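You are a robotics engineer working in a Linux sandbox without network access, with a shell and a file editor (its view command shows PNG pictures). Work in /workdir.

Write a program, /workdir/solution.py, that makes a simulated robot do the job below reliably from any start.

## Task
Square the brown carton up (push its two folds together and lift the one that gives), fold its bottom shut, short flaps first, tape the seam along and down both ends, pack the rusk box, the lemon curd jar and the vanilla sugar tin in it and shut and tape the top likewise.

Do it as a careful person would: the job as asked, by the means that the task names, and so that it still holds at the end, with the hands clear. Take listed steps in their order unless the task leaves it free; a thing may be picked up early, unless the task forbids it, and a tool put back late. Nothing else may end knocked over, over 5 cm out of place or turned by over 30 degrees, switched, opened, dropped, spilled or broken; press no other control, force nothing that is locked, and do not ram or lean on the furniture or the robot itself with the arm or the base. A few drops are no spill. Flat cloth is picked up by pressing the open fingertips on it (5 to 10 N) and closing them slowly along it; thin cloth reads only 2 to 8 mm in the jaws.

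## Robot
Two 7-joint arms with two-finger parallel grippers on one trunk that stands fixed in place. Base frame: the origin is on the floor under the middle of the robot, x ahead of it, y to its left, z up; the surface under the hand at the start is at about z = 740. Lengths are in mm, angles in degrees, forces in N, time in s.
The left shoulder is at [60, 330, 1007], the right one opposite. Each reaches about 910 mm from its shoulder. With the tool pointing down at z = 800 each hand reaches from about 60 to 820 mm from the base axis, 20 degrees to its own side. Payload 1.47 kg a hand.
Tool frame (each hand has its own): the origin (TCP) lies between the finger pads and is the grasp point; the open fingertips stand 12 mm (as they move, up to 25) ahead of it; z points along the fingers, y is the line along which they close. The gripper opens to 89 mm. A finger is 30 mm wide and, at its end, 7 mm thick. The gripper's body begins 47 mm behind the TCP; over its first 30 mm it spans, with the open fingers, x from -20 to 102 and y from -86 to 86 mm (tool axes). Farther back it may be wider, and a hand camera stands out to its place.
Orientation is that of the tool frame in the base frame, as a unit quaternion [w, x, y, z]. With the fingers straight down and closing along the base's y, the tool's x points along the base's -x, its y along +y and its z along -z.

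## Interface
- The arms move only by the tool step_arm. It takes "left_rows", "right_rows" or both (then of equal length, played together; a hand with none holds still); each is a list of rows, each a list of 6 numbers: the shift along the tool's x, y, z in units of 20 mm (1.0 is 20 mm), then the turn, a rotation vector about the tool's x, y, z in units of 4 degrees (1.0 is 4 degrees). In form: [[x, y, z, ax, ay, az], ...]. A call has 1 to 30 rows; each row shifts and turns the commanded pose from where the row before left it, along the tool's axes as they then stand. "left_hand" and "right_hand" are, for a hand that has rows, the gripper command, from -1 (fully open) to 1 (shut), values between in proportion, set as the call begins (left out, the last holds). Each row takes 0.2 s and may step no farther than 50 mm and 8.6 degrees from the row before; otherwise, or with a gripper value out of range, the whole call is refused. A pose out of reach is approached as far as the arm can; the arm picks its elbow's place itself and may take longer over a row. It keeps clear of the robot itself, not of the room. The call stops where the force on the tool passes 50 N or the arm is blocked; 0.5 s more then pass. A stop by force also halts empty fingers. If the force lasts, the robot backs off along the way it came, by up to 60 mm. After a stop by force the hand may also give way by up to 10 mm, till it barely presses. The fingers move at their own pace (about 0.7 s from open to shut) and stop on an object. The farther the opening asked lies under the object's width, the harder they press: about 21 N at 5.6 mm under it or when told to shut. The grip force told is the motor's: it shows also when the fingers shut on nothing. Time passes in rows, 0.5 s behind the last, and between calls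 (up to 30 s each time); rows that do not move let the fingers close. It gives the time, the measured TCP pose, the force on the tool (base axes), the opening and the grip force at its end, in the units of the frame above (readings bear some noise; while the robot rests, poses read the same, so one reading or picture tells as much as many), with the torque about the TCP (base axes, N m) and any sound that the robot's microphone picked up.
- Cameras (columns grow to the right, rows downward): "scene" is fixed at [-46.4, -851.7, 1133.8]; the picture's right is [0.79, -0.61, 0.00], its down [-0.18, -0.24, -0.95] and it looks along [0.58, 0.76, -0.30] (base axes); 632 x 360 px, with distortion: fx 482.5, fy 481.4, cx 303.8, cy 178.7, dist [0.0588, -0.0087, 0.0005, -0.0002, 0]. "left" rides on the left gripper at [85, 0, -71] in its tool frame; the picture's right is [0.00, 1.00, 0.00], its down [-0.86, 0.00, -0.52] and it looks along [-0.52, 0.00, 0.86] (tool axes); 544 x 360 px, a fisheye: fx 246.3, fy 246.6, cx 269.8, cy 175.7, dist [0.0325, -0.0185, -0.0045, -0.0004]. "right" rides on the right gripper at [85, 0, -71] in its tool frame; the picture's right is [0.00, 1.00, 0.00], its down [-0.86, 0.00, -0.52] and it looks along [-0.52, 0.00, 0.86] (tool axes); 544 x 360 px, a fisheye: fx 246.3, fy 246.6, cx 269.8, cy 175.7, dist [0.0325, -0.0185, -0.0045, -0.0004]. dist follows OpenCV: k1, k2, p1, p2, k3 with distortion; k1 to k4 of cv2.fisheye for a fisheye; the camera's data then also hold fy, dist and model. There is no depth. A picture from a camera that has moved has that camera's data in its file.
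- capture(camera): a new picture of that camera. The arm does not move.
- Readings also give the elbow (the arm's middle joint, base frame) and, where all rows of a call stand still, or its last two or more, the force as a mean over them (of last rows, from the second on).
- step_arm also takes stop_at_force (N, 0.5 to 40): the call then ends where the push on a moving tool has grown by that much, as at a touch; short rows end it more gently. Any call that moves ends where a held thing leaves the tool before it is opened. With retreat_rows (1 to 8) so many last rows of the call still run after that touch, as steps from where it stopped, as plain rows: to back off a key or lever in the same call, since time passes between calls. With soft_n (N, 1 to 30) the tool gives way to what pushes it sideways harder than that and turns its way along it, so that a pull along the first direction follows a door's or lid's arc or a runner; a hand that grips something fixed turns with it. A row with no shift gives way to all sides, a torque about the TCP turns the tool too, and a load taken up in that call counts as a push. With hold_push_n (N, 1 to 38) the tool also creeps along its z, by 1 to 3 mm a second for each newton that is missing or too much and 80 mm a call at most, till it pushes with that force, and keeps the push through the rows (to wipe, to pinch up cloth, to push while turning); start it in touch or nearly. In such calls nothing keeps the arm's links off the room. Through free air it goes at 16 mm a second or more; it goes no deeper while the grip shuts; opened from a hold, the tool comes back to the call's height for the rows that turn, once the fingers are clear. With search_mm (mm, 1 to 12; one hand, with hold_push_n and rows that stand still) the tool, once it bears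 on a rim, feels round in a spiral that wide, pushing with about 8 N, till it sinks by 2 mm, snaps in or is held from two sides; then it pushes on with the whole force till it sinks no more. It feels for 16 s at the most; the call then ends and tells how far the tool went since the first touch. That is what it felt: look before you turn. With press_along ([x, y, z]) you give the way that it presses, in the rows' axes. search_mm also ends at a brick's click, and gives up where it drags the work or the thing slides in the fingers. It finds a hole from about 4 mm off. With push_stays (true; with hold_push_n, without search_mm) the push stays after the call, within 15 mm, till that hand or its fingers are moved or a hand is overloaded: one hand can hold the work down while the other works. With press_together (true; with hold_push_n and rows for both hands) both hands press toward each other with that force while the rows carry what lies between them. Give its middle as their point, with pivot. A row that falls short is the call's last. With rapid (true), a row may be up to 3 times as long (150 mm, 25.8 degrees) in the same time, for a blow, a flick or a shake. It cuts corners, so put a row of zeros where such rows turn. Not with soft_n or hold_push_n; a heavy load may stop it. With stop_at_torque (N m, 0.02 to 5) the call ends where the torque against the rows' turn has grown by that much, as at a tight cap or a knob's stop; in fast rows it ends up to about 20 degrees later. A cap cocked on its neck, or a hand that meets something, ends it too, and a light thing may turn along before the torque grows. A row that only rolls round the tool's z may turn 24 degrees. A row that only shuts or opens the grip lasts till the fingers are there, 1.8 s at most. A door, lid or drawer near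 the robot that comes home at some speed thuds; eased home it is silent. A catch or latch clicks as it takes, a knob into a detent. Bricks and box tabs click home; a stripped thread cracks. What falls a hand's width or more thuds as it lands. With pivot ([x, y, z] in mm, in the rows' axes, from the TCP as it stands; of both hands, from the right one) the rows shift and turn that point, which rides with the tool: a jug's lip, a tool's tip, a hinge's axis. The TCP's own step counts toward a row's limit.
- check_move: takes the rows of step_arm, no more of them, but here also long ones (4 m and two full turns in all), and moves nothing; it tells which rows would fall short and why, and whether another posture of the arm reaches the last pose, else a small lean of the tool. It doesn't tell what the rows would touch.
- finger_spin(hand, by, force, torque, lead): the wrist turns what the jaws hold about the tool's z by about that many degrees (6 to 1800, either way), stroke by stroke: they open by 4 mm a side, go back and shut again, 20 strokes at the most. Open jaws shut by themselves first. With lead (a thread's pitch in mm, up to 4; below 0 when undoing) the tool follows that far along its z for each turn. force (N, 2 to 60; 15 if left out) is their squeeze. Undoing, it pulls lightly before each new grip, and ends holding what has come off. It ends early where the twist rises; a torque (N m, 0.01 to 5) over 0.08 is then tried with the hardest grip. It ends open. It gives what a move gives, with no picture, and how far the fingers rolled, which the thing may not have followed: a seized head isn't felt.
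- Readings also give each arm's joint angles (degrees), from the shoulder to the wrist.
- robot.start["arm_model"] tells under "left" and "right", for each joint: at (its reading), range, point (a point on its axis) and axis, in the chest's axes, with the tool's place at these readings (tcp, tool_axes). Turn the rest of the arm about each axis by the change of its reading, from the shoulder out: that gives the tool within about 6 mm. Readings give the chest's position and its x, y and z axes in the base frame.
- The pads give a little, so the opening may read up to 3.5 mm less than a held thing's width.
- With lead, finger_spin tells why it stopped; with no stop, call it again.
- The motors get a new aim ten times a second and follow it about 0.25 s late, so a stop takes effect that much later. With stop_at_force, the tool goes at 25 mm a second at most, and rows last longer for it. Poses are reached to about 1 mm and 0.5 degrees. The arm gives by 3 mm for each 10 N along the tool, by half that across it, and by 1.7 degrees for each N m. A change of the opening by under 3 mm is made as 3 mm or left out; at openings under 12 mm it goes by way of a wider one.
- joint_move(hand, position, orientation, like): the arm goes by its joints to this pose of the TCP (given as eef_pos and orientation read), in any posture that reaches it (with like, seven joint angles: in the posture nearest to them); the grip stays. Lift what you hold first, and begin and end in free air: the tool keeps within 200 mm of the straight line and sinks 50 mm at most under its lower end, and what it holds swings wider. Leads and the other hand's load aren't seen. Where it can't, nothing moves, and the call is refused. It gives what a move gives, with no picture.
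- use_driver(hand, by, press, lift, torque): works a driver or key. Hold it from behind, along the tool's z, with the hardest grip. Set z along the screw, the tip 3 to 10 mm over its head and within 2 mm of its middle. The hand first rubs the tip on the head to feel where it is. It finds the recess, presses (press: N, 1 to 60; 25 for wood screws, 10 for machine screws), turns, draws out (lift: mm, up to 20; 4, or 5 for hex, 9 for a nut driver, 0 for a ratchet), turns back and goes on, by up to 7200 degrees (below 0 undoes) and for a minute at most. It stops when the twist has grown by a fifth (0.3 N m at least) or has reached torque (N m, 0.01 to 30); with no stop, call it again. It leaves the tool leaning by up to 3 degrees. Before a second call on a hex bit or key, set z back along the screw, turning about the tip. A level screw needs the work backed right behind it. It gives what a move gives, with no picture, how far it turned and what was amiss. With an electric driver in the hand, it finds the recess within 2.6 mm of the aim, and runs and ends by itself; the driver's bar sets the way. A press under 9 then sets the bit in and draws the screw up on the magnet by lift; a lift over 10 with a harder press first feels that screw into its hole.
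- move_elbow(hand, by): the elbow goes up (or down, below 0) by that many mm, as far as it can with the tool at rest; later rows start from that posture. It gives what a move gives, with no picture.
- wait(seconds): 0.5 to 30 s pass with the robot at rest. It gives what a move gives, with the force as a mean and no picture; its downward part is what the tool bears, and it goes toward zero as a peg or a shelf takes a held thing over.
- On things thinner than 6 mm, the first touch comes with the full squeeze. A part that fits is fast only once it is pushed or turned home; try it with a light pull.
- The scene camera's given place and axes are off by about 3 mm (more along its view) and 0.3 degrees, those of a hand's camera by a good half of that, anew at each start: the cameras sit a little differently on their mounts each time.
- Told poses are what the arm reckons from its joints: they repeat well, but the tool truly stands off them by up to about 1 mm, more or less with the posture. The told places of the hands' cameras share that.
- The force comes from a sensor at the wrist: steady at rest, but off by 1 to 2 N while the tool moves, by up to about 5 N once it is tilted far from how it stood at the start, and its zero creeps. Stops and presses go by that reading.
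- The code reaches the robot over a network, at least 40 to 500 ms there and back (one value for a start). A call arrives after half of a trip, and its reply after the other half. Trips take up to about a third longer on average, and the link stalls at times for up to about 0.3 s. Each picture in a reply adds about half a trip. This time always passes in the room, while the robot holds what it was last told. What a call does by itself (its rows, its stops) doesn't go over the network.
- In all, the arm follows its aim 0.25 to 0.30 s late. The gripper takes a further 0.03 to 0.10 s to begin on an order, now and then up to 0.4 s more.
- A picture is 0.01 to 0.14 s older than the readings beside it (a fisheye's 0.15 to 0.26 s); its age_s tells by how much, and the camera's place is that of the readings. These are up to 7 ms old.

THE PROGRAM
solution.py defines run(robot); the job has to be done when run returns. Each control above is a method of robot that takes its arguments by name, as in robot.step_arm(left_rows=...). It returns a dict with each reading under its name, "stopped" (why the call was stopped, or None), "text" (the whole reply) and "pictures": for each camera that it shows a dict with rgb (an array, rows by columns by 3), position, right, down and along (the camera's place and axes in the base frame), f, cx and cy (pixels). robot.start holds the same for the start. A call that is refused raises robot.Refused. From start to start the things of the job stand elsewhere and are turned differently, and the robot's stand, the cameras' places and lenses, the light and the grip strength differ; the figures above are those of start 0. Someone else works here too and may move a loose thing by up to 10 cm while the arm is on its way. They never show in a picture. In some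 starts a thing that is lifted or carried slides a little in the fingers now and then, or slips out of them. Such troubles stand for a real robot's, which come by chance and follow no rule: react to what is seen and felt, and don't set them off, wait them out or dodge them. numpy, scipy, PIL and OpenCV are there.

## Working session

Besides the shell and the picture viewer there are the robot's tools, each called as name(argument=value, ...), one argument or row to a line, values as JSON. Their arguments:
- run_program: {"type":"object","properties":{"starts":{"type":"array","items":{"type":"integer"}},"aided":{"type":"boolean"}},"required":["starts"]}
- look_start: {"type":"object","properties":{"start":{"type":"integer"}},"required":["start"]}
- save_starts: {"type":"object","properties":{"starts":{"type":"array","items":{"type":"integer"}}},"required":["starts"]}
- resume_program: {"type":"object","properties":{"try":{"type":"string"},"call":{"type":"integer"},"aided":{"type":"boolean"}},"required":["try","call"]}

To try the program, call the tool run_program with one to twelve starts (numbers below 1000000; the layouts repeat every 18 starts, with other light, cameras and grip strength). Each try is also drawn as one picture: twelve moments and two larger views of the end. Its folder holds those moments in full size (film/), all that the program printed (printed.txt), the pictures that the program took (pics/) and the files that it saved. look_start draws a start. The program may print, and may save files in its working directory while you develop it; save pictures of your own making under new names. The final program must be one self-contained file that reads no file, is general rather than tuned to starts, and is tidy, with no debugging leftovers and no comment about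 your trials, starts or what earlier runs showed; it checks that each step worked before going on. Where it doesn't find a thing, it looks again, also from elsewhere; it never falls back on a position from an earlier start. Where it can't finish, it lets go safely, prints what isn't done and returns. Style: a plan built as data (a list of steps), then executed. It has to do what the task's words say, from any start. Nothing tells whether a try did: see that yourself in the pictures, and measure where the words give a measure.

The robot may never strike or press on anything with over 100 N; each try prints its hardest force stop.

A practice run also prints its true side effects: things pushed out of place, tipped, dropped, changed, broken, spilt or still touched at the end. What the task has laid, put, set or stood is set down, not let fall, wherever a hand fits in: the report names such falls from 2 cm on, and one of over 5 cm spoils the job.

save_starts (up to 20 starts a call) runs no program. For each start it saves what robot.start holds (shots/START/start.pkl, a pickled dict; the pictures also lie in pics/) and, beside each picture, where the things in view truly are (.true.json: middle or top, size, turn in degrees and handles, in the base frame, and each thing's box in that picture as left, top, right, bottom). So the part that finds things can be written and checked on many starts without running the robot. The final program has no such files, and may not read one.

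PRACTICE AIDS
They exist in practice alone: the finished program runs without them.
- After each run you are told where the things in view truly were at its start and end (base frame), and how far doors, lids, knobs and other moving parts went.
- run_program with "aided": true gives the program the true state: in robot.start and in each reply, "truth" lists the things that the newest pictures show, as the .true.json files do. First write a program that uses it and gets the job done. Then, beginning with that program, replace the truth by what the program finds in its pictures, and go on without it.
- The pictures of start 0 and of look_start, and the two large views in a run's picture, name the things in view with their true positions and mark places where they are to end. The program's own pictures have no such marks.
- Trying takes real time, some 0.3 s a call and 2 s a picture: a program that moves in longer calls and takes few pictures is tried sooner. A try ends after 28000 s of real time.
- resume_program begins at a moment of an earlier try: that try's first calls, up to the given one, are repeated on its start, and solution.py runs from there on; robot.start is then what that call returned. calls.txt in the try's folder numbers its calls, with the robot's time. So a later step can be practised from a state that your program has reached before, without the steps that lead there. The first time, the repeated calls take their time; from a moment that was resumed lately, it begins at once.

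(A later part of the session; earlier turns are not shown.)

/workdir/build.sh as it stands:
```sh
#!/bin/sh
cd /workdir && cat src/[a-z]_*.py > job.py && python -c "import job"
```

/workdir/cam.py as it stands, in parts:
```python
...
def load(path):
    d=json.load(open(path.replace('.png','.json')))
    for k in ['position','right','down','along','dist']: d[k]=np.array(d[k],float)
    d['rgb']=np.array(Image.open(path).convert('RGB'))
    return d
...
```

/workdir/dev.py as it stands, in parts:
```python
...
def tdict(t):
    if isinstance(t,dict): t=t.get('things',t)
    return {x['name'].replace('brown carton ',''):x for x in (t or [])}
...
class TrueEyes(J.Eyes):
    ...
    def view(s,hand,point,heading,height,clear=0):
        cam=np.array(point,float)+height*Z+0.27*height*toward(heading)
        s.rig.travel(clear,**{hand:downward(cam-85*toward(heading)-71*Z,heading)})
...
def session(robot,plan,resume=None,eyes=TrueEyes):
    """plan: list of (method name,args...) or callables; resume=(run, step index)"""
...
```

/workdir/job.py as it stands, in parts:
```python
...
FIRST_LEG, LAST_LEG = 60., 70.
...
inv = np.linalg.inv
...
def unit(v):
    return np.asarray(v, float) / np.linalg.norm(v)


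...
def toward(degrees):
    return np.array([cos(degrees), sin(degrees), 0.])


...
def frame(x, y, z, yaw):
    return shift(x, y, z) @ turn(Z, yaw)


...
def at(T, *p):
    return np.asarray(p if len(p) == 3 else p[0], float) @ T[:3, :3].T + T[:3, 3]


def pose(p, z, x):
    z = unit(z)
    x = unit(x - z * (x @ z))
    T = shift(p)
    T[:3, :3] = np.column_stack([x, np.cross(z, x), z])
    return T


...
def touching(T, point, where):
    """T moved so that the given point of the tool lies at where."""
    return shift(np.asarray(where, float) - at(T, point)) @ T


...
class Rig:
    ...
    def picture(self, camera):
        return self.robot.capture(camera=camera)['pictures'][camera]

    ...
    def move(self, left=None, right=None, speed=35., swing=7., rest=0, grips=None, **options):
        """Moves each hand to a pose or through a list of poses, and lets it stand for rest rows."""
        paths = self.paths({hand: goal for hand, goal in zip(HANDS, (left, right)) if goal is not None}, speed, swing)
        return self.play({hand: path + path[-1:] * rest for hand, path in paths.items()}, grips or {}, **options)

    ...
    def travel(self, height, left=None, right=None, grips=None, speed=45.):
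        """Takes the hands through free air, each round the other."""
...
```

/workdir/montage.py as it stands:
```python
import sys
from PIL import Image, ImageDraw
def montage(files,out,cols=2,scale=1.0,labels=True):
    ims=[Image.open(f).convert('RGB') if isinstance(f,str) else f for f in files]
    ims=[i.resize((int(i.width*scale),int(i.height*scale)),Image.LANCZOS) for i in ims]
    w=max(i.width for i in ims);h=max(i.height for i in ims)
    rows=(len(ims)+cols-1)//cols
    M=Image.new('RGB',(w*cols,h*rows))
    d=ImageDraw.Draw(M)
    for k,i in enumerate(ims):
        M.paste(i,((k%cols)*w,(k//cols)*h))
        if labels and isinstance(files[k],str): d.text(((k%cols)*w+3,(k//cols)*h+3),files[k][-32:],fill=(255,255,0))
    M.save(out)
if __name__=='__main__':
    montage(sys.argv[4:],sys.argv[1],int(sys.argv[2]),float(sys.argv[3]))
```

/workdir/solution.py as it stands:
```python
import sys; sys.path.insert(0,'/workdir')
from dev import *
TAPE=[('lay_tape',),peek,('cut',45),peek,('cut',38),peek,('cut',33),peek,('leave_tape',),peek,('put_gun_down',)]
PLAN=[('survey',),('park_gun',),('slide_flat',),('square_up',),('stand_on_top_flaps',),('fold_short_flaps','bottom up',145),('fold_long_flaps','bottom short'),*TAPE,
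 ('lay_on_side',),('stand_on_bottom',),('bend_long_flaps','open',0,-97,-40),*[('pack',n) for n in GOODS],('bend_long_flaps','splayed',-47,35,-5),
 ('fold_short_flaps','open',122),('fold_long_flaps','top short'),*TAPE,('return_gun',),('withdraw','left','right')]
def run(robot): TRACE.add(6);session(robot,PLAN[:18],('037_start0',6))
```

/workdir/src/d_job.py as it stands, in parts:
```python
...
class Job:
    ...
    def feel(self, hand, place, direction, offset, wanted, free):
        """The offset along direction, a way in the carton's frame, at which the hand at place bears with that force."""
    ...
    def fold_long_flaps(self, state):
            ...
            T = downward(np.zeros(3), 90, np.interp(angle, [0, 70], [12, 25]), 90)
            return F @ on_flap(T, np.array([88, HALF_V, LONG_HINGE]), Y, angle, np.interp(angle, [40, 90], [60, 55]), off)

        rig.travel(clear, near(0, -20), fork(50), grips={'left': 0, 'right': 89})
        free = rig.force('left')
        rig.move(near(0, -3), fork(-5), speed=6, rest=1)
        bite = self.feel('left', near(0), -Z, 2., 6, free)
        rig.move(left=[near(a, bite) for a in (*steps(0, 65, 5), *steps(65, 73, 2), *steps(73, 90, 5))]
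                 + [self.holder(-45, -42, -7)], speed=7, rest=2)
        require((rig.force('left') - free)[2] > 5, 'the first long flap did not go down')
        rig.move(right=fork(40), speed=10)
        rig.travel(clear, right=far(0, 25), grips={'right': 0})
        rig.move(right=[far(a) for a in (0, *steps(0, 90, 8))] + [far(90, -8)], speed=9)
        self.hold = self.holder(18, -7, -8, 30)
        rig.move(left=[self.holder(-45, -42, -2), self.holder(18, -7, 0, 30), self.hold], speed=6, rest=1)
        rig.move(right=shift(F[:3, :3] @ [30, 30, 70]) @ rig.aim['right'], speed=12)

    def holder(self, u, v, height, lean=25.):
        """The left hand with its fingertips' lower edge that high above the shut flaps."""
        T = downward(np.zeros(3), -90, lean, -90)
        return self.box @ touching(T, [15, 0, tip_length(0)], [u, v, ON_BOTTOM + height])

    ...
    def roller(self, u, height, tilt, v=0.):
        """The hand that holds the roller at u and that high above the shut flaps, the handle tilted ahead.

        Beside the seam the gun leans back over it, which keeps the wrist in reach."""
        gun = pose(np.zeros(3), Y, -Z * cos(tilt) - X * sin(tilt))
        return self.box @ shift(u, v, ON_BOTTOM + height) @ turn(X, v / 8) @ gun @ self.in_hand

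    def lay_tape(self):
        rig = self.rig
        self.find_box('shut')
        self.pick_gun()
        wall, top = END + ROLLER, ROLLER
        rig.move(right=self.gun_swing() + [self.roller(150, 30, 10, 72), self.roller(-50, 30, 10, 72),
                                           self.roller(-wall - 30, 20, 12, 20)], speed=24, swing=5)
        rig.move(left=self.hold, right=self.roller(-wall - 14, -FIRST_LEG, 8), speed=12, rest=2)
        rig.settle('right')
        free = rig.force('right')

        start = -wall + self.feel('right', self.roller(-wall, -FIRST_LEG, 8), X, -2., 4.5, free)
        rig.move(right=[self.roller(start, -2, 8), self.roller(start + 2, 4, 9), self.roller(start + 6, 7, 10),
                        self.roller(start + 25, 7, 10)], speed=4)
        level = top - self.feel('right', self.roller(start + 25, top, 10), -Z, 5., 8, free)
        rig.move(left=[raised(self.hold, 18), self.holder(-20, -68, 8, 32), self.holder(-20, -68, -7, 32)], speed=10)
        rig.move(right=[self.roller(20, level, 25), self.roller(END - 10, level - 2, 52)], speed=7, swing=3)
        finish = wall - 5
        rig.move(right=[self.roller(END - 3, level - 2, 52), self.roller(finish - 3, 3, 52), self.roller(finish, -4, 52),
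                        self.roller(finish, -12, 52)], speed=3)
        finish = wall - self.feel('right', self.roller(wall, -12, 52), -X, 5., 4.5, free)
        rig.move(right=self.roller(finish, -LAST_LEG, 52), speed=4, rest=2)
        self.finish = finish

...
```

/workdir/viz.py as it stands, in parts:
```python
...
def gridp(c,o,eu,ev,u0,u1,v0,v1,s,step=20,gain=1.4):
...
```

```bash
cd /workdir; cut -c1-150 runs/039_start0/printed.txt | head -42 | sed 's/q\[[^]]*\]//g'; ls runs/039_start0/film; python - <<'E'
from PIL import Image
import pickle,glob
import dev
fs=sorted(glob.glob('/workdir/runs/039_start0/shot_*.pkl'))[-3:]
o=Image.new('RGB',(1264,1440))
s=pickle.load(open(fs[0],'rb'));o.paste(Image.fromarray(s['pic']['rgb']).resize((1264,720),Image.LANCZOS),(0,0));print(dev.tdict(s['truth']).get('red tape gun'))
s=pickle.load(open(fs[2],'rb'));o.paste(Image.fromarray(s['pic']['rgb']).resize((1088,720),Image.LANCZOS),(0,720));print(s['pic']['position'])
o.save('/workdir/tmp/v.png')
E
```

```text
== step 6 (resume call 53) ('fold_long_flaps', 'bottom short')
  #54 t159 step4 l:[ 462 84 1052] F[-0.3 0.2 -0.2] w0  
      > [350.0, -164.0, 866.0] -98.0 90 bBf=0 btf=0 bw=92 fBf=0 ftf=2 lBf=78 ltf=0 lw=88 rBf=76 rtf=-0 rw=88
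  #56 t162 step14 r:[ 408 -186 1135] F[ 0.1 -0.3 0. ] w0  
      > [350.0, -164.0, 866.0] -98.0 90 bBf=0 bw=92 fBf=0 ftf=2 lBf=78 ltf=0 lw=88 rBf=76 rtf=-0 rw=88
   TRUE bottom short [350.0, -164.0, 866.0] -98.0 90 bBf=0 bw=92 fBf=0 ftf=2 lBf=78 ltf=0 lw=88 rBf=76 rw=88
   off prior [0.9 1.1 0. ] 0.0
  #59 t170 step30 l:[ 378 -7 1041] F[-0.4 0.2 -0.5] w0  r:[ 449 -241 1061] F[-0.1 0.1 0. ] w88  
  #60 t174 step13 l:[ 350 -118 1037] F[-0.4 0.1 -0.3] w0  r:[ 462 -178 977] F[-0.3 0.2 0.4] w88  
      > [350.0, -164.0, 866.0] -98.0 90 bBf=0 btf=0 bw=92 fBf=0 ftf=2 lBf=78 ltf=0 lw=88 rBf=76 rtf=-0 rw=88
  #62 t177 step11 l:[ 349 -119 1019] F[-0.2 0. -0.1] w0  r:[ 462 -180 922] F[-0.1 0.9 2.9] w89  
      > [352.0, -164.0, 868.0] -98.0 91 bBf=-3 btf=1 bw=92 fBf=0 ftf=2 lBf=98 ltf=0 lw=88 rBf=97 rtf=-0 rw=88
  #64 t178 step4 l:[ 349 -119 1017] F[-0.6 0.8 3.3] w0  
      > [353.0, -164.0, 866.0] -98.0 90 bBf=-3 btf=3 bw=92 fBf=0 ftf=2 lBf=98 ltf=0 lw=88 rBf=97 rtf=-0 rw=88
  #66 t180 step3 l:[ 350 -119 1016] F[-1.2 1.9 5.2] w0  
      > [353.0, -164.0, 866.0] -98.0 90 bBf=-3 btf=3 bw=92 fBf=1 ftf=2 lBf=98 ltf=0 lw=88 rBf=97 rtf=-0 rw=88
   ! hands 15 at row 12/26 
  #68 t186 step26 l:[ 394 -126 948] F[0.7 0.9 7.9] w0  
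      > [356.0, -166.0, 866.0] -98.0 90 bBf=-2 btf=4 bw=91 fBf=91 ftf=0 lBf=98 ltf=0 lw=89 rBf=97 rtf=-0 rw=89
   ! hands 19 at row 2/5 
  #70 t188 step5 r:[ 461 -180 967] F[ 0.1 0.3 -0.5] w88  
      > [355.0, -166.0, 866.0] -98.0 90 bBf=-2 btf=4 bw=91 fBf=90 ftf=1 lBf=90 ltf=0 lw=89 rBf=90 rtf=-0 rw=89
  #72 t190 step9 r:[ 535 -279 1001] F[ 0.2 0.1 -0.3] w0  
      > [355.0, -166.0, 866.0] -98.0 90 bBf=-2 btf=4 bw=91 fBf=90 ftf=1 lBf=90 ltf=0 lw=89 rBf=90 rtf=-0 rw=89
  #74 t196 step21 r:[ 445 -265 947] F[-3.4 0.4 14. ] w0  
      > [349.0, -163.0, 866.0] -105.0 90 bBf=90 btf=4 bw=88 fBf=90 ftf=-3 lBf=90 ltf=0 lw=92 rBf=90 rtf=-0 rw=92
  #76 t200 step16 l:[ 417 -191 948] F[-2.4 4. 9.5] w0  
      > [350.0, -164.0, 866.0] -105.0 90 bBf=90 btf=5 bw=88 fBf=90 ftf=-4 lBf=90 ltf=0 lw=92 rBf=90 rtf=-0 rw=92
  #78 t202 step7 r:[ 470 -301 1009] F[-0.1 0.5 -0.4] w0  
      > [350.0, -164.0, 866.0] -105.0 90 bBf=87 btf=5 bw=88 fBf=90 ftf=-4 lBf=90 ltf=0 lw=92 rBf=90 rtf=-0 rw=92
== step 7 (resume call 78) ('lay_tape',)
  #80 t204 step8 r:[ 425 -266 1097] F[-0.1 0.2 0. ] w0  
   TRUE shut [350.0, -164.0, 866.0] -105.0 90 bBf=87 bw=88 fBf=90 ftf=-4 lBf=90 ltf=0 lw=92 rBf=90 rtf=-0 rw=92
   off prior [ 9.3 -0.6  0. ] -7.0
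  #82 t208 step14 r:[ 638 -562 899] F[-0.2 0.3 -0.2] w0  
  #84 t212 step10 r:[ 648 -574 784] F[-0.7 1.1 -0.2] w44  
  #85 t214 step12 r:[ 646 -574 768] F[-1.5 0.6 2.6] w44  stopped in row 11 (right hand): the force on the tool changed by
  #86 t216 step1 r:[ 647 -575 768] F[-1.5 1. 3.2] w22  
  #87 t218 step5 r:[ 647 -574 802] F[-0.8 0.9 -4.4] w22  
   ! hands 54 at row 34/43 gun-left 20 at 34
  #88 t225 step30 r:[ 424 -322 1144] F[-0.2 0.8 -4.8] w22  
  #89 t228 step13 r:[ 466 -47 1138] F[ 0. 0.7 -5. ] w22  
00_156s.png
01_163s.png
02_174s.png
03_177s.png
04_180s.png
05_188s.png
06_196s.png
07_202s.png
08_228s.png
09_241s.png
10_272s.png
11_276s.png
{'name': 'red tape gun', 'centre': [379.0, -352.0, 1045.0], 'size': [307.0, 125.0, 58.0], 'yaw': 72.0, 'tilt': 86, 'foot_top_z': [912.0, 1177.0], 'handles': [[353.0, -438.0, 1076.0]]}
[ 470.7 -428.3 1052.7]
```

View /workdir/tmp/v.png

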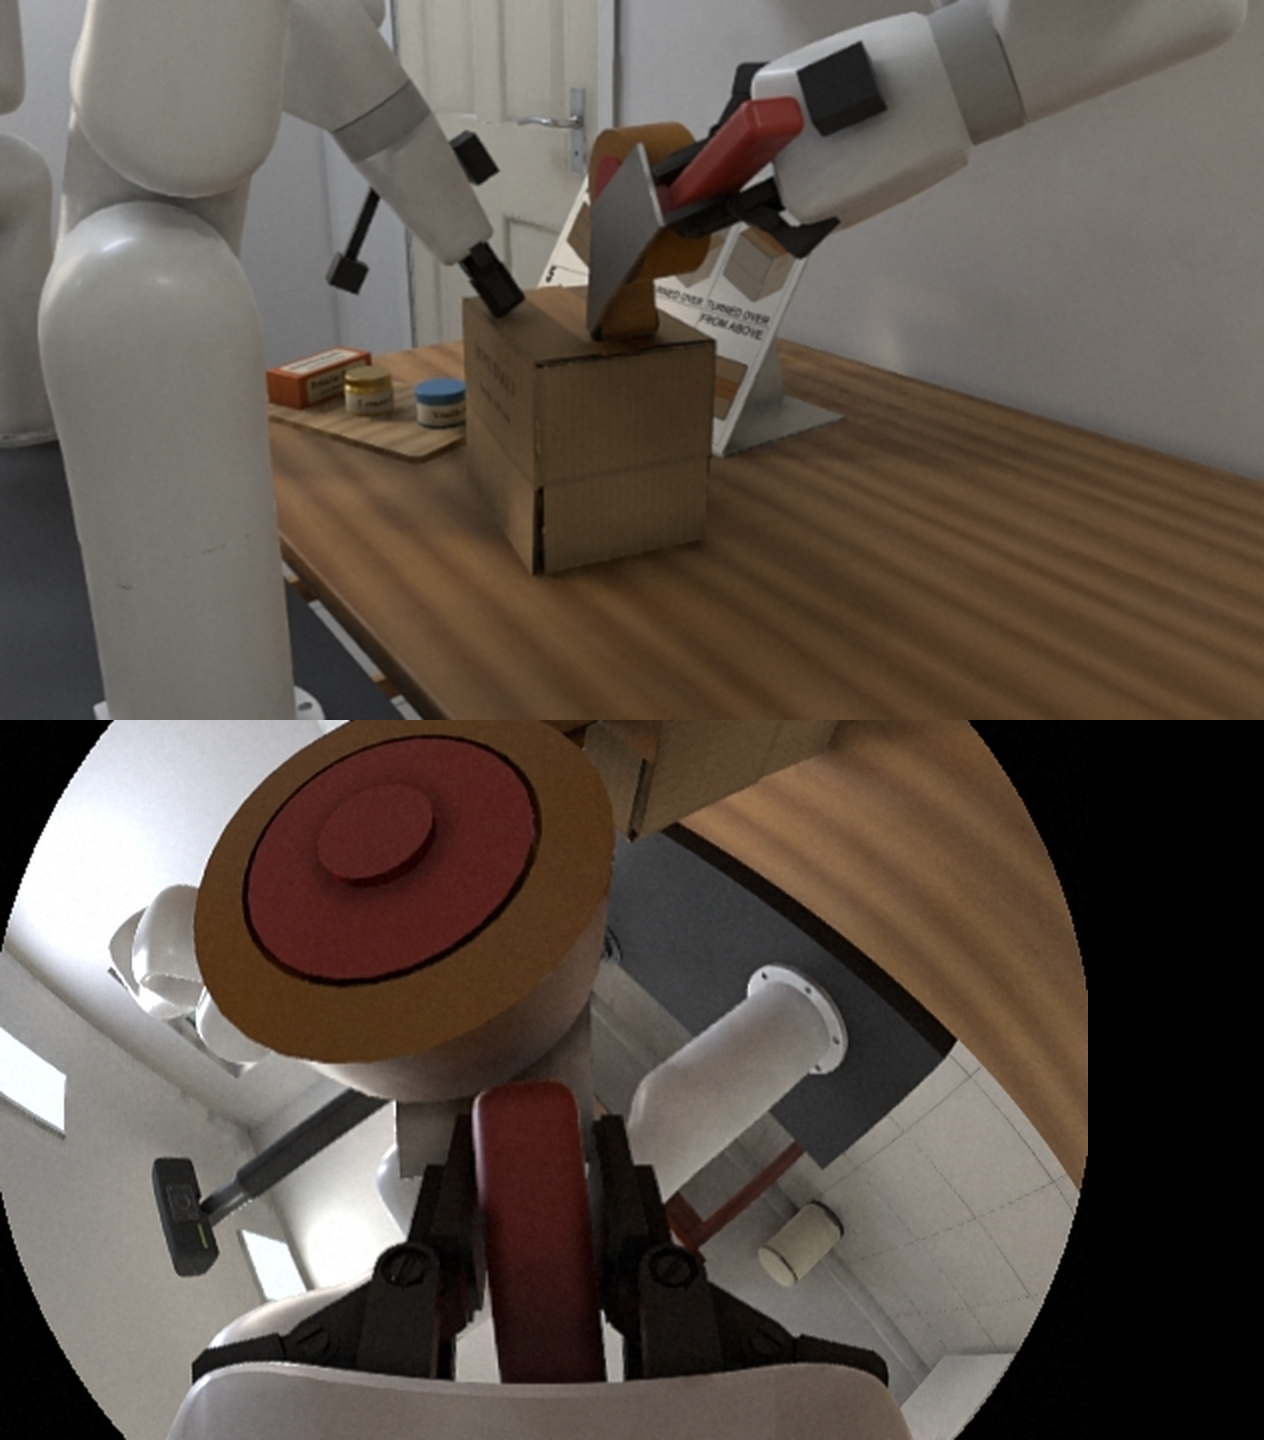

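```bash
cd /workdir
python - <<'E'
p='src/d_job.py';s=open(p).read()
a=s.index("        finish = wall - 5\n");b=s.index("        rig.move(right=self.roller(finish, -LAST_LEG, 52)")
s=s[:a]+"""        rig.move(right=[self.roller(wall, level - 2, 52), self.roller(wall + 9, level - 4, 52), self.roller(wall + 10, -5, 52)],
                 speed=3)
        finish = wall - self.feel('right', self.roller(wall, -5, 52), -X, -4., 4.5, free)
"""+s[b:]
s=s.replace("+ [self.holder(-45, -42, -7)]","+ [self.holder(-45, -42, -15)]").replace("self.hold = self.holder(18, -7, -8, 30)","self.hold = self.holder(18, -6, -9, 30)").replace("self.holder(18, -7, 0, 30), self.hold]","self.holder(18, -6, 0, 30), self.hold]")
open(p,'w').write(s)
E
./build.sh; sed -i "s/TRACE.add(6);session(robot,PLAN\[:18\],('037_start0',6))/session(robot,PLAN[:18],('039_start0',7))/" solution.py; tail -1 solution.py
```

```text
def run(robot): session(robot,PLAN[:18],('039_start0',7))
```

resume_program(
  try="039_start0",
  call=78,
  aided=true,
)

```text
start 0: the program ran to its end; ended at 305 s after 45 calls; force stops 0; side effects: none; picture: runs/040_start0/film.png
truly, at the start (base frame, mm): brown carton middle [399.0, -190.0, 742.0], turned -68.0 degrees; rusk box middle [342.0, 223.0, 770.0], turned 23.0 degrees; brown carton inside top [357.0, -207.0, 818.0], turned -68.0 degrees; lemon curd jar middle [363.0, 135.0, 772.0], turned 20.0 degrees; vanilla sugar tin middle [412.0, 57.0, 770.0], turned 20.0 degrees; brown carton back wall middle [455.0, -328.0, 751.0], turned to 178.0 degrees (shut 90.0, open 0.0); gift board middle [372.0, 138.0, 745.0], turned 20.0 degrees; brown carton back top flap middle [538.0, -295.0, 751.0], turned to 0.0 degrees (shut 90.0, open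 0.0); brown carton back bottom flap middle [373.0, -362.0, 751.0], turned to 0.0 degrees (shut 90.0, open 0.0); brown carton right top flap middle [547.0, -329.0, 744.0], turned to -0.0 degrees (shut 90.0, open 0.0); brown carton right bottom flap middle [390.0, -393.0, 744.0], turned to -0.0 degrees (shut 90.0, open 0.0); carton leaflet middle [698.0, 23.0, 873.0], turned -90.0 degrees; brown carton left wall middle [385.0, -157.0, 748.0], turned to 2.0 degrees (shut 90.0, open 0.0); brown carton front top flap middle [481.0, -156.0, 742.0], turned to 0.0 degrees (shut 90.0, open 0.0); brown carton front bottom flap middle [316.0, -223.0, 742.0], turned to 0.0 degrees (shut 90.0, open 0.0); brown carton left top flap middle [464.0, -125.0, 748.0], turned to 0.0 degrees (shut 90.0, open 0.0)
truly, at the end (base frame, mm): brown carton middle [355.0, -130.0, 866.0], turned -90.0 degrees; rusk box middle [342.0, 223.0, 770.0], turned 23.0 degrees; brown carton inside top [432.0, -130.0, 911.0], turned -90.0 degrees; lemon curd jar middle [363.0, 135.0, 772.0], turned 20.0 degrees; vanilla sugar tin middle [412.0, 57.0, 770.0], turned 20.0 degrees; red tape gun middle [699.0, -556.0, 769.0], turned 5.0 degrees; brown carton left bottom flap middle [433.0, -53.0, 913.0], turned to 90.0 degrees (shut 90.0, open 0.0); brown carton front bottom flap middle [393.0, -130.0, 917.0], turned to 90.3 degrees (shut 90.0, open 0.0); brown carton back bottom flap middle [470.0, -123.0, 917.0], turned to 90.1 degrees (shut 90.0, open 0.0); brown carton left wall middle [432.0, -14.0, 866.0], turned to 92.4 degrees (shut 90.0, open 0.0); brown carton right bottom flap middle [430.0, -200.0, 913.0], turned to 90.0 degrees (shut 90.0, open 0.0); brown carton back wall middle [509.0, -123.0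, 866.0], turned to 87.6 degrees (shut 90.0, open 0.0); checked napkin middle [525.0, -794.0, 758.0], its own corners [[562.0, -761.0, 741.0], [621.0, -852.0, 741.0], [537.0, -891.0, 741.0], [395.0, -685.0, 741.0]], 28% lying open; brown carton left top flap middle [432.0, -14.0, 782.0], turned to 0.0 degrees (shut 90.0, open 0.0); brown carton right wall middle [432.0, -238.0, 866.0], turned to 92.4 degrees (shut 90.0, open 0.0); brown carton front top flap middle [353.0, -130.0, 778.0], turned to -2.7 degrees (shut 90.0, open 0.0)
truly, parts that move: brown carton back wall turns from 90 (shut) to 0 (open) degrees: 178 at the start, 87.6 to 178 on the way, 87.6 at the end; brown carton back top flap turns from 90 (shut) to 0 (open) degrees: 0 at the start, 0 to 6 on the way, 0.1 at the end; brown carton back bottom flap turns from 90 (shut) to 0 (open) degrees: 0 at the start, -3.3 to 90.3 on the way, 90.1 at the end; brown carton right top flap turns from 90 (shut) to 0 (open) degrees: -0 at the start, -0 to -0 on the way, -0 at the end; brown carton right bottom flap turns from 90 (shut) to 0 (open) degrees: -0 at the start, -0 to 97.2 on the way, 90 at the end; brown carton left wall turns from 90 (shut) to 0 (open) degrees: 2 at the start, 2 to 92.4 on the way, 92.4 at the end; brown carton front top flap turns from 90 (shut) to 0 (open) degrees: 0 at the start, -15.4 to 1.7 on the way, -2.7 at the end; brown carton front bottom flap turns from 90 (shut) to 0 (open) degrees: 0 at the start, 0 to 90.7 on the way, 90.3 at the end
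445 1061] F[-0.9 1.9 -5.2] w22 q[-14 17 -26 94 23 133 -45] 
  #102 t265 step4 r:[ 355 -440 1062] F[-0.5 2.1 -5. ] w22 q[-14 16 -26 94 23 133 -45] 
  #103 t266 step3 r:[ 355 -437 1061] F[-0.9 2. -5.1] w22 q[-14 16 -26 95 24 132 -44] 
  #104 t268 step3 r:[ 356 -434 1061] F[-0.7 1.9 -5.1] w22 q[-13 16 -26 95 24 132 -44] 
  #105 t269 step3 r:[ 357 -432 1061] F[-1.1 0.6 -5.1] w22 q[-13 15 -26 96 24 132 -43] 
  #106 t270 step3 r:[ 357 -431 1062] F[-1.7 -1.1 -4.2] w22 q[-13 15 -26 95 24 132 -43] 
  #107 t272 step3 r:[ 357 -431 1062] F[-2.1 -3. -2.3] w22 q[-13 15 -26 96 24 132 -43] 
  #108 t276 step19 r:[ 357 -436 1005] F[ -6.3 -16.7 18.2] w35 q[-14 20 -25 100 24 126 -50] 
== step 8 (resume call 108) peek
   TRUE [357.0, -139.0, 866.0] -100.0 90 bBf=90 bw=88 fBf=90 ftf=-2 lBf=90 ltf=0 lw=92 rBf=90 rtf=-0 rw=92
== step 9 (resume call 108) ('cut', 45)
  #110 t278 step6 r:[ 362 -418 1022] F[ -7.3 -16.7 18.8] w37 q[-10 15 -25 101 23 124 -41] 
== step 10 (resume call 110) peek
   TRUE [360.0, -135.0, 866.0] -97.0 90 bBf=90 bw=88 fBf=90 ftf=-5 lBf=90 ltf=0 lw=92 rBf=90 rtf=-0 rw=92
== step 11 (resume call 110) ('cut', 38)
  #112 t280 step6 r:[ 368 -398 1033] F[ -5.9 -15.3 16.8] w40 q[ -7 11 -24 102 22 122 -31] 
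== step 12 (resume call 112) peek
   TRUE [361.0, -131.0, 866.0] -93.0 90 bBf=90 bw=88 fBf=90 ftf=-10 lBf=90 ltf=0 lw=92 rBf=90 rtf=-0 rw=92
== step 13 (resume call 112) ('cut', 33)
  #114 t282 step5 r:[ 373 -383 1042] F[ -5.1 -15.1 20.1] w40 q[ -4 8 -22 102 21 120 -25] 
== step 14 (resume call 114) peek
   TRUE [362.0, -129.0, 864.0] -90.0 89 bBf=90 btf=6 bw=88 fBf=90 ftf=-15 lBf=90 lw=92 rBf=90 rtf=-0 rw=92
== step 15 (resume call 114) ('leave_tape',)
  #116 t287 step22 r:[ 365 -400 1116] F[-0.1 1.1 -5.2] w22 q[ -2 7 -21 89 13 131 -13] 
  #117 t290 step10 l:[ 402 -23 1056] F[-1.1 0. -0.7] w0 q[ 51 -13 0 123 -19 50 -134] 
== step 16 (resume call 117) peek
   TRUE [355.0, -130.0, 866.0] -90.0 90 bBf=90 btf=0 bw=88 fBf=90 ftf=-3 lBf=90 ltf=0 lw=92 rBf=90 rw=92
== step 17 (resume call 117) ('put_gun_down',)
  #119 t298 step30 r:[ 647 -577 838] F[-0.4 0.9 -4.3] w22 q[ -17 28 -8 111 96 24 -116] 
  #120 t299 step2 r:[ 647 -578 796] F[-0.5 0.8 -3.9] w22 q[ -18 34 -8 109 104 24 -124] 
  #121 t301 step7 r:[ 648 -578 772] F[ 0.3 1.7 -0.4] w22 q[ -19 37 -8 108 109 26 -129] 
  #122 t304 step1 r:[ 647 -578 772] F[-0.4 1.1 -0.3] w44 q[ -18 37 -8 108 108 25 -128] 
  #123 t305 step2 r:[ 647 -578 840] F[-0.4 0.7 0. ] w44 q[ -17 28 -8 111 96 24 -115] 
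== end 18 (resume call 123)
```

```bash
cd /workdir; cat > shots.py <<'E'
"""shots.py run [indices] [crop l t r b] : montage of the pickled shots of a run -> tmp/v.png"""
import sys,glob,pickle
from PIL import Image,ImageDraw
def sheet(run,pick=None,crop=None,scale=1.,cols=3,out='/workdir/tmp/v.png'):
    fs=sorted(glob.glob(f'/workdir/runs/{run}*/shot_*.pkl'))
    S=[pickle.load(open(f,'rb')) for f in fs]
    S=[s for s in S if pick is None or (pick(s) if callable(pick) else s['n'] in pick)]
    ims=[]
    for s in S:
        im=Image.fromarray(s['pic']['rgb'])
        if crop: im=im.crop(crop)
        im=im.resize((int(im.width*scale),int(im.height*scale)),Image.LANCZOS);ImageDraw.Draw(im).text((3,3),f"{s['n']} {s['cam']} {s['tag']}",fill='yellow');ims.append(im)
    w,h=max(i.width for i in ims),max(i.height for i in ims)
    o=Image.new('RGB',(w*min(cols,len(ims)),h*((len(ims)+cols-1)//cols)))
    for k,i in enumerate(ims): o.paste(i,(k%cols*w,k//cols*h))
    o.save(out);print([s['n'] for s in S])
E
python -c "
import shots;shots.sheet('040',lambda s:s['tag']=='peek',(200,60,440,300),2.2)"; sed -n 8,26p runs/040_start0/printed.txt | sed 's/q\[[^]]*\]//g'
```

```text
[109, 111, 113, 115, 118]
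  #85 t215 step1 r:[ 647 -575 768] F[-0.9 -0.3 2.7] w22  
  #86 t217 step5 r:[ 647 -574 802] F[-0.8 0.8 -4.2] w22  
   ! hands 54 at row 34/43 gun-left 20 at 34
  #87 t224 step30 r:[ 425 -319 1141] F[-0.4 0.7 -4.9] w22  
  #88 t227 step13 r:[ 468 -45 1135] F[-0.5 1. -4.7] w22  
  #89 t230 step9 l:[ 418 -193 948] F[-1.8 2.5 11.4] w0  r:[ 457 -44 1055] F[-0.3 1.3 -4.7] w22  
  #90 t232 step7 r:[ 457 -56 1058] F[ 0.2 2. -4.8] w22  
  #91 t233 step3 r:[ 457 -58 1058] F[ 0.5 3. -4.6] w22  
  #92 t234 step3 r:[ 456 -59 1058] F[ 0.8 4. -4.8] w22  
  #93 t236 step3 r:[ 456 -60 1059] F[ 0.6 4.1 -5. ] w22  
  #94 t237 step3 r:[ 456 -60 1059] F[ 0.7 4.3 -4.8] w22  
  #95 t238 step3 r:[ 455 -61 1059] F[ 1.1 4.9 -4.9] w22  
  #96 t244 step26 r:[ 447 -94 1129] F[-0.3 2. 4.2] w22  
  #97 t246 step3 r:[ 447 -94 1129] F[0. 2. 3.8] w22  
  #98 t249 step12 l:[ 364 -147 948] F[-1.3 4.3 11.8] w0  
   ! hands 64 at row 10/49 gun-left 14 at 18
  #99 t255 step30 r:[ 394 -293 1112] F[-0.2 2.4 6.5] w22  
  #100 t260 step19 r:[ 361 -414 1073] F[-0.4 2.4 1.3] w22  
  #101 t264 step15 r:[ 353 -445 1061] F[-0.9 1.9 -5.2] w22  
```

View /workdir/tmp/v.png

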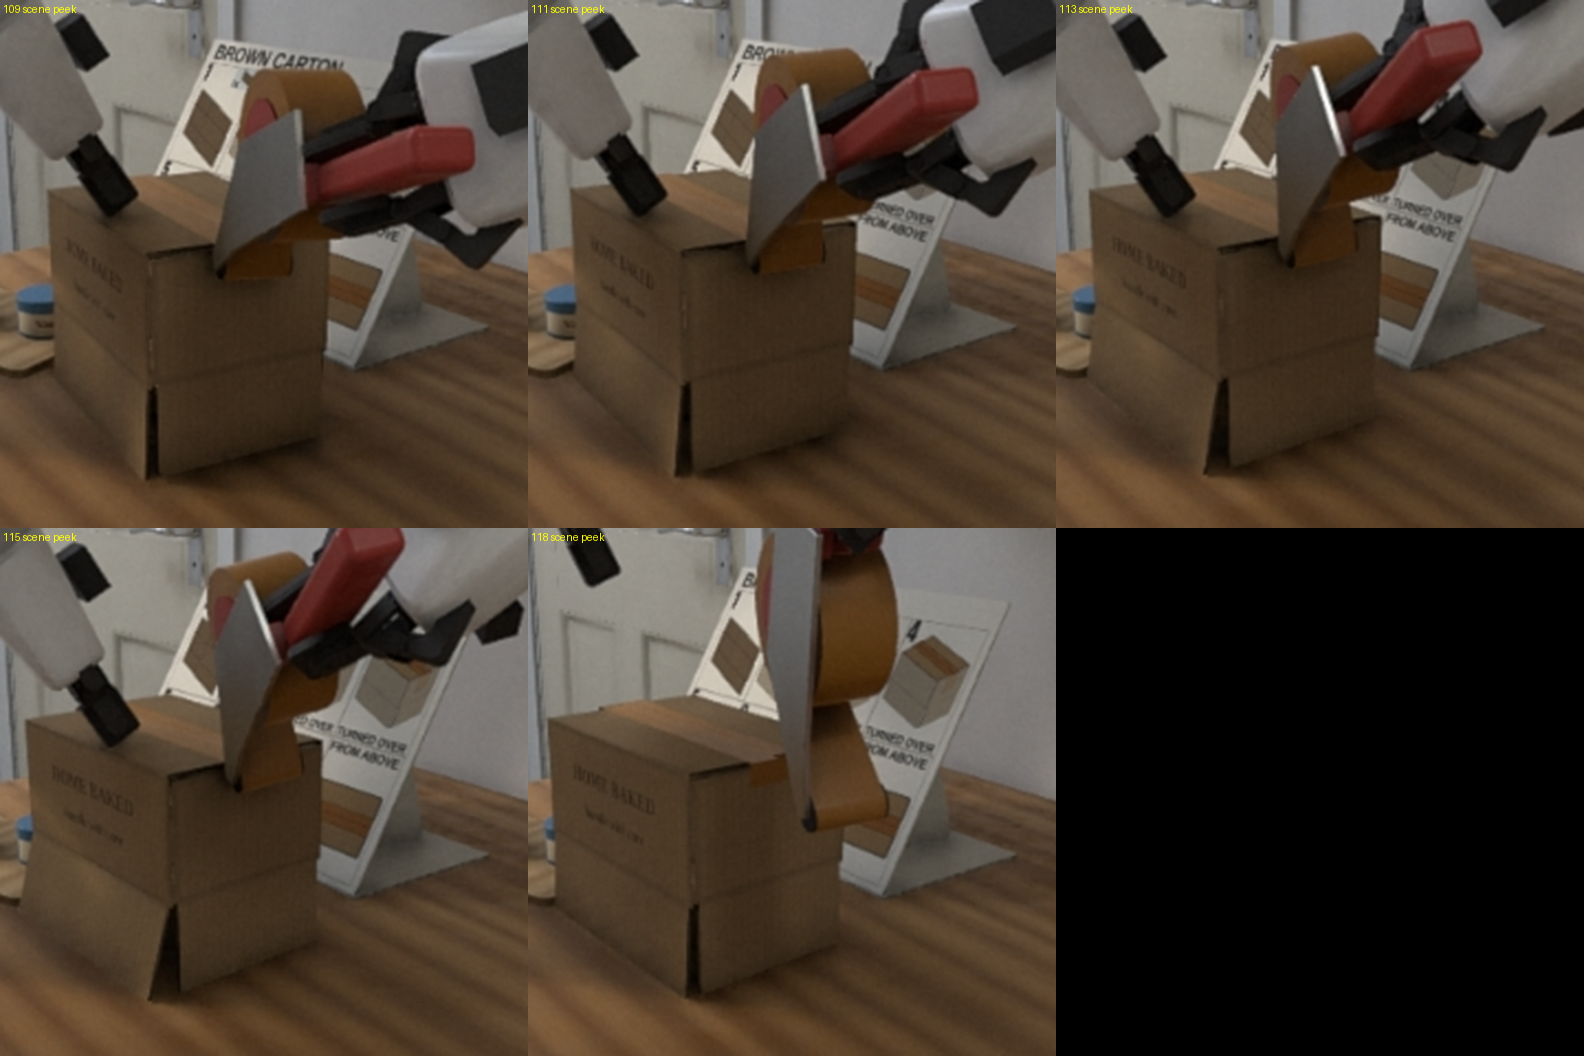

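```bash
cd /workdir; cat viz.py | head -40; cat cam.py | head -40; python - <<'E'
import pickle,glob,dev,numpy as np
for f in sorted(glob.glob('runs/03[3-9]*/shot_*.pkl'))+sorted(glob.glob('runs/040*/shot_*.pkl')):
    s=pickle.load(open(f,'rb'))
    if s['tag']=='gun': print(f,s['pic']['position'],dev.tdict(s['truth'])['red tape gun']['centre'])
E
ls runs/01[4-9]*/pics | head -60
```

```text
from cam import *
from montage import montage
from PIL import ImageDraw
def gridp(c,o,eu,ev,u0,u1,v0,v1,s,step=20,gain=1.4):
    o,eu,ev=map(lambda a:np.array(a,float),(o,eu,ev))
    im=Image.fromarray(plane(c,o+eu*u0+ev*v1,eu,-ev,int((u1-u0)/s),int((v1-v0)/s),s))
    im=Image.eval(im,lambda v:min(255,int(v*gain)));d=ImageDraw.Draw(im)
    us=range(int(np.ceil(u0/step)*step),int(u1),step);vs=range(int(np.ceil(v0/step)*step),int(v1),step)
    for x in us:
        for y in vs:
            u,v=(x-u0)/s,(v1-y)/s;d.ellipse([u-1,v-1,u+1,v+1],fill=(0,255,255))
        d.text(((x-u0)/s,0),str(x),fill=(255,0,0))
    for y in vs: d.text((0,(v1-y)/s-5),str(y),fill=(255,0,0))
    return im
import numpy as np, json, cv2
from PIL import Image
def load(path):
    d=json.load(open(path.replace('.png','.json')))
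    for k in ['position','right','down','along','dist']: d[k]=np.array(d[k],float)
    d['rgb']=np.array(Image.open(path).convert('RGB'))
    return d
def project(c,P):
    P=np.asarray(P,float);D=P-c['position']
    x,y,z=D@c['right'],D@c['down'],D@c['along']
    k=c['dist']
    if c['model']=='fisheye':
        r=np.hypot(x,y)+1e-9;t=np.arctan2(r,z);t2=t*t
        td=t*(1+k[0]*t2+k[1]*t2**2+k[2]*t2**3+k[3]*t2**4)
        td=np.where(t>1.35,10,td)
        u,v=x/r*td,y/r*td
    else:
        a,b=x/z,y/z;r2=a*a+b*b;s=1+k[0]*r2+k[1]*r2*r2+k[4]*r2**3
        u=a*s+2*k[2]*a*b+k[3]*(r2+2*a*a);v=b*s+k[2]*(r2+2*b*b)+2*k[3]*a*b
    return np.stack([c['cx']+c['f']*u,c['cy']+c['fy']*v],-1)
def rays(c,uv):
    uv=np.asarray(uv,float);u=(uv[...,0]-c['cx'])/c['f'];v=(uv[...,1]-c['cy'])/c['fy'];k=c['dist']
    if c['model']=='fisheye':
        td=np.hypot(u,v)+1e-9;t=td.copy()
        for _ in range(12):
            t2=t*t;t=td/(1+k[0]*t2+k[1]*t2**2+k[2]*t2**3+k[3]*t2**4)
        x,y,z=np.sin(t)*u/td,np.sin(t)*v/td,np.cos(t)
    else:
        x,y=u.copy(),v.copy()
        for _ in range(10):
            r2=x*x+y*y;s=1+k[0]*r2+k[1]*r2*r2;x,y=u/s,v/s
        z=np.ones_like(x)
    d=x[...,None]*c['right']+y[...,None]*c['down']+z[...,None]*c['along']
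    return d/np.linalg.norm(d,axis=-1,keepdims=True)
def hit(c,uv,z):
    d=rays(c,uv);return c['position']+d*((z-c['position'][2])/d[...,2])[...,None]
def plane(c,o,eu,ev,w,h,s=1.0):
    U,V=np.meshgrid(np.arange(w)*s,np.arange(h)*s)
    P=np.asarray(o,float)+U[...,None]*np.asarray(eu,float)+V[...,None]*np.asarray(ev,float)
    m=project(c,P).astype(np.float32)
runs/033_start0/shot_004.pkl [ 471.4 -528.5  988.8] [421.0, -525.0, 769.0]
runs/037_start0/shot_071.pkl [ 723.2 -554.7  971.8] [700.0, -552.0, 769.0]
runs/038_start0/shot_071.pkl [ 721.5 -554.8  970.5] [700.0, -552.0, 769.0]
runs/039_start0/shot_083.pkl [ 721.9 -553.9  969.6] [700.0, -552.0, 769.0]
runs/040_start0/shot_082.pkl [ 722.  -554.   968.2] [700.0, -552.0, 769.0]
runs/014_start3/pics:
000_left.json
000_left.png
000_right.json
000_right.png
000_scene.json
000_scene.png
004_right.json
004_right.png
008_right.json
008_right.png
014_right.json
014_right.png
015_scene.json
015_scene.png

runs/015_start3/pics:
000_left.json
000_left.png
000_right.json
000_right.png
000_scene.json
000_scene.png
005_right.json
005_right.png
008_right.json
008_right.png
010_right.json
010_right.png
012_right.json
012_right.png
015_right.json
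015_right.png
018_right.json
018_right.png
020_right.json
020_right.png
023_right.json
023_right.png
024_scene.json
024_scene.png

runs/016_start3/pics:
030_left.json
030_left.png
032_left.json
032_left.png
034_left.json
034_left.png
037_left.json
037_left.png
039_left.json
039_left.png
041_left.json
041_left.png
044_left.json
044_left.png
046_left.json
046_left.png
049_left.json
```

```bash
cd /workdir; cp solution.py tmp/main_plan.py; cat >> solution.py <<'E'
def nose(job):
    G=job.gun
    for p,h,head in (((-8,12,26),85,90),((-8,12,26),85,0),((-60,40,26),150,45)):
        job.eyes.view('right',at(G,p),head,h+40,900);job.rig.picture('right')
    for az in (20,100):
        d=G[:3,:3]@toward(az);c=at(G,-10,10,0)+d*110+75*Z;z=unit(at(G,-10,10,0)-c+[0,0,25])
        T=pose(np.zeros(3),z,Z);T=touching(T,[85,0,-71],c+[0,0,90]);
        try: job.rig.travel(950,right=T);job.rig.picture('right')
        except Trouble as e: print(e)
    print(G)
def run(robot): session(robot,[('survey',),nose])
E
```

```text
(no output)
```

run_program(
  starts=[0],
  aided=true,
)

```text
start 0: the program ran to its end; ended at 32 s after 12 calls; force stops 0; side effects: none; picture: runs/041_start0/film.png
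truly, at the start (base frame, mm): brown carton middle [399.0, -190.0, 742.0], turned -68.0 degrees; rusk box middle [342.0, 223.0, 770.0], turned 23.0 degrees; brown carton inside top [357.0, -207.0, 818.0], turned -68.0 degrees; lemon curd jar middle [363.0, 135.0, 772.0], turned 20.0 degrees; vanilla sugar tin middle [412.0, 57.0, 770.0], turned 20.0 degrees; brown carton back wall middle [455.0, -328.0, 751.0], turned to 178.0 degrees (shut 90.0, open 0.0); gift board middle [372.0, 138.0, 745.0], turned 20.0 degrees; brown carton back top flap middle [538.0, -295.0, 751.0], turned to 0.0 degrees (shut 90.0, open 0.0); brown carton back bottom flap middle [373.0, -362.0, 751.0], turned to 0.0 degrees (shut 90.0, open 0.0); brown carton right top flap middle [547.0, -329.0, 744.0], turned to -0.0 degrees (shut 90.0, open 0.0); brown carton right bottom flap middle [390.0, -393.0, 744.0], turned to -0.0 degrees (shut 90.0, open 0.0); carton leaflet middle [698.0, 23.0, 873.0], turned -90.0 degrees; brown carton left wall middle [385.0, -157.0, 748.0], turned to 2.0 degrees (shut 90.0, open 0.0); brown carton front top flap middle [481.0, -156.0, 742.0], turned to 0.0 degrees (shut 90.0, open 0.0); brown carton front bottom flap middle [316.0, -223.0, 742.0], turned to 0.0 degrees (shut 90.0, open 0.0); brown carton left top flap middle [464.0, -125.0, 748.0], turned to 0.0 degrees (shut 90.0, open 0.0)
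truly, at the end (base frame, mm): brown carton middle [399.0, -190.0, 742.0], turned -68.0 degrees; rusk box middle [342.0, 223.0, 770.0], turned 23.0 degrees; brown carton inside top [357.0, -207.0, 818.0], turned -68.0 degrees; lemon curd jar middle [363.0, 135.0, 772.0], turned 20.0 degrees; vanilla sugar tin middle [412.0, 57.0, 770.0], turned 20.0 degrees; red tape gun middle [421.0, -525.0, 769.0], turned 2.0 degrees; brown carton back wall middle [455.0, -328.0, 751.0], turned to 178.0 degrees (shut 90.0, open 0.0); brown carton right bottom flap middle [390.0, -393.0, 744.0], turned to -0.0 degrees (shut 90.0, open 0.0); brown carton back top flap middle [538.0, -295.0, 751.0], turned to 0.0 degrees (shut 90.0, open 0.0); brown carton back bottom flap middle [373.0, -362.0, 751.0], turned to 0.0 degrees (shut 90.0, open 0.0); checked napkin middle [525.0, -794.0, 758.0], its own corners [[562.0, -761.0, 741.0], [621.0, -852.0, 741.0], [537.0, -891.0, 741.0], [395.0, -685.0, 741.0]], 28% lying open; brown carton front top flap middle [481.0, -156.0, 742.0], turned to 0.0 degrees (shut 90.0, open 0.0); brown carton front bottom flap middle [316.0, -223.0, 742.0], turned to 0.0 degrees (shut 90.0, open 0.0); gift board middle [372.0, 138.0, 745.0], turned 20.0 degrees; brown carton left wall middle [385.0, -157.0, 748.0], turned to 2.0 degrees (shut 90.0, open 0.0); brown carton left top flap middle [464.0, -125.0, 748.0], turned to 0.0 degrees (shut 90.0, open 0.0)
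truly, parts that move: brown carton back wall turns from 90 (shut) to 0 (open) degrees: 178 at the start, 178 to 178 on the way, 178 at the end; brown carton back top flap turns from 90 (shut) to 0 (open) degrees: 0 at the start, 0 to 0 on the way, 0 at the end; brown carton back bottom flap turns from 90 (shut) to 0 (open) degrees: 0 at the start, 0 to 0 on the way, 0 at the end; brown carton right top flap turns from 90 (shut) to 0 (open) degrees: -0 at the start, -0 to -0 on the way, -0 at the end; brown carton right bottom flap turns from 90 (shut) to 0 (open) degrees: -0 at the start, -0 to -0 on the way, -0 at the end; brown carton left wall turns from 90 (shut) to 0 (open) degrees: 2 at the start, 2 to 2 on the way, 2 at the end; brown carton front top flap turns from 90 (shut) to 0 (open) degrees: 0 at the start, 0 to 0 on the way, 0 at the end; brown carton front bottom flap turns from 90 (shut) to 0 (open) degrees: 0 at the start, 0 to 0 on the way, 0 at the end
== step 0 (resume call 0) ('survey',)
  #1 t6 step26 r:[ 460 -550 1020] F[-0.1 0. -0.2] w89 q[ 21 -7 -48 113 -5 71 -25] 
  #3 t12 step26 l:[ 400 360 1031] F[-0.3 0. 0. ] w89 q[ -8 -27 2 132 1 75 -6] 
== step 1 (resume call 3) nose
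  #4 t16 step15 r:[ 554 -610 849] F[0. 0. 0.] w89 q[ 1 31 -35 101 21 55 -133] 
  #6 t20 step16 r:[ 505 -558 849] F[ 0. -0.2 0.4] w89 q[ 24 24 -54 119 25 50 -45] 
  #8 t22 step9 r:[ 478 -557 915] F[-0.2 -0.2 -0.2] w89 q[ 26 8 -56 121 8 55 -79] 
  #10 t28 step30 r:[ 578 -539 948] F[0.7 0.9 0.2] w89 q[ 1 70 -54 26 15 125 58] 
the right hand fell short by 46 mm and 64 degrees
  #11 t32 step16 r:[ 537 -482 827] F[1.1 2.4 0.7] w89 q[ 75 70 -72 134 -3 20 100] 
[[   1.    -0.     0.   564.2]
 [   0.     1.     0.  -570.5]
 [   0.     0.     1.   769.5]
 [   0.     0.     0.     1. ]]
== end 2 (resume call 11)
```

```bash
cd /workdir; cp tmp/main_plan.py solution.py; python - <<'E'
import pickle,numpy as np,viz
from PIL import Image
from job import *
G=frame(564.2,-570.5,769.5,2)
o=Image.new('RGB',(1500,1000))
for k,n in enumerate((5,7,9)):
    s=pickle.load(open(f'runs/041_start0/shot_{n:03d}.pkl','rb'));c=s['pic']
    for key in('position','right','down','along','dist'): c[key]=np.array(c[key])
    print(at(inv(G),c['position']))
    if k<2: im=viz.gridp(c,at(G,0,0,25),G[:3,0],G[:3,1],-70,30,-30,70,0.14,10)
    else: im=viz.gridp(c,at(G,0,0,25),G[:3,0],G[:3,1],-190,30,-20,70,0.33,20)
    o.paste(im,[(0,0),(750,0),(0,720)][k])
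o.save('tmp/v.png')
E
```

```text
[ -8.10965387  45.71086866 150.2       ]
[ 24.91782902  11.53740859 151.        ]
[-23.71886574  74.37308255 216.3       ]
```

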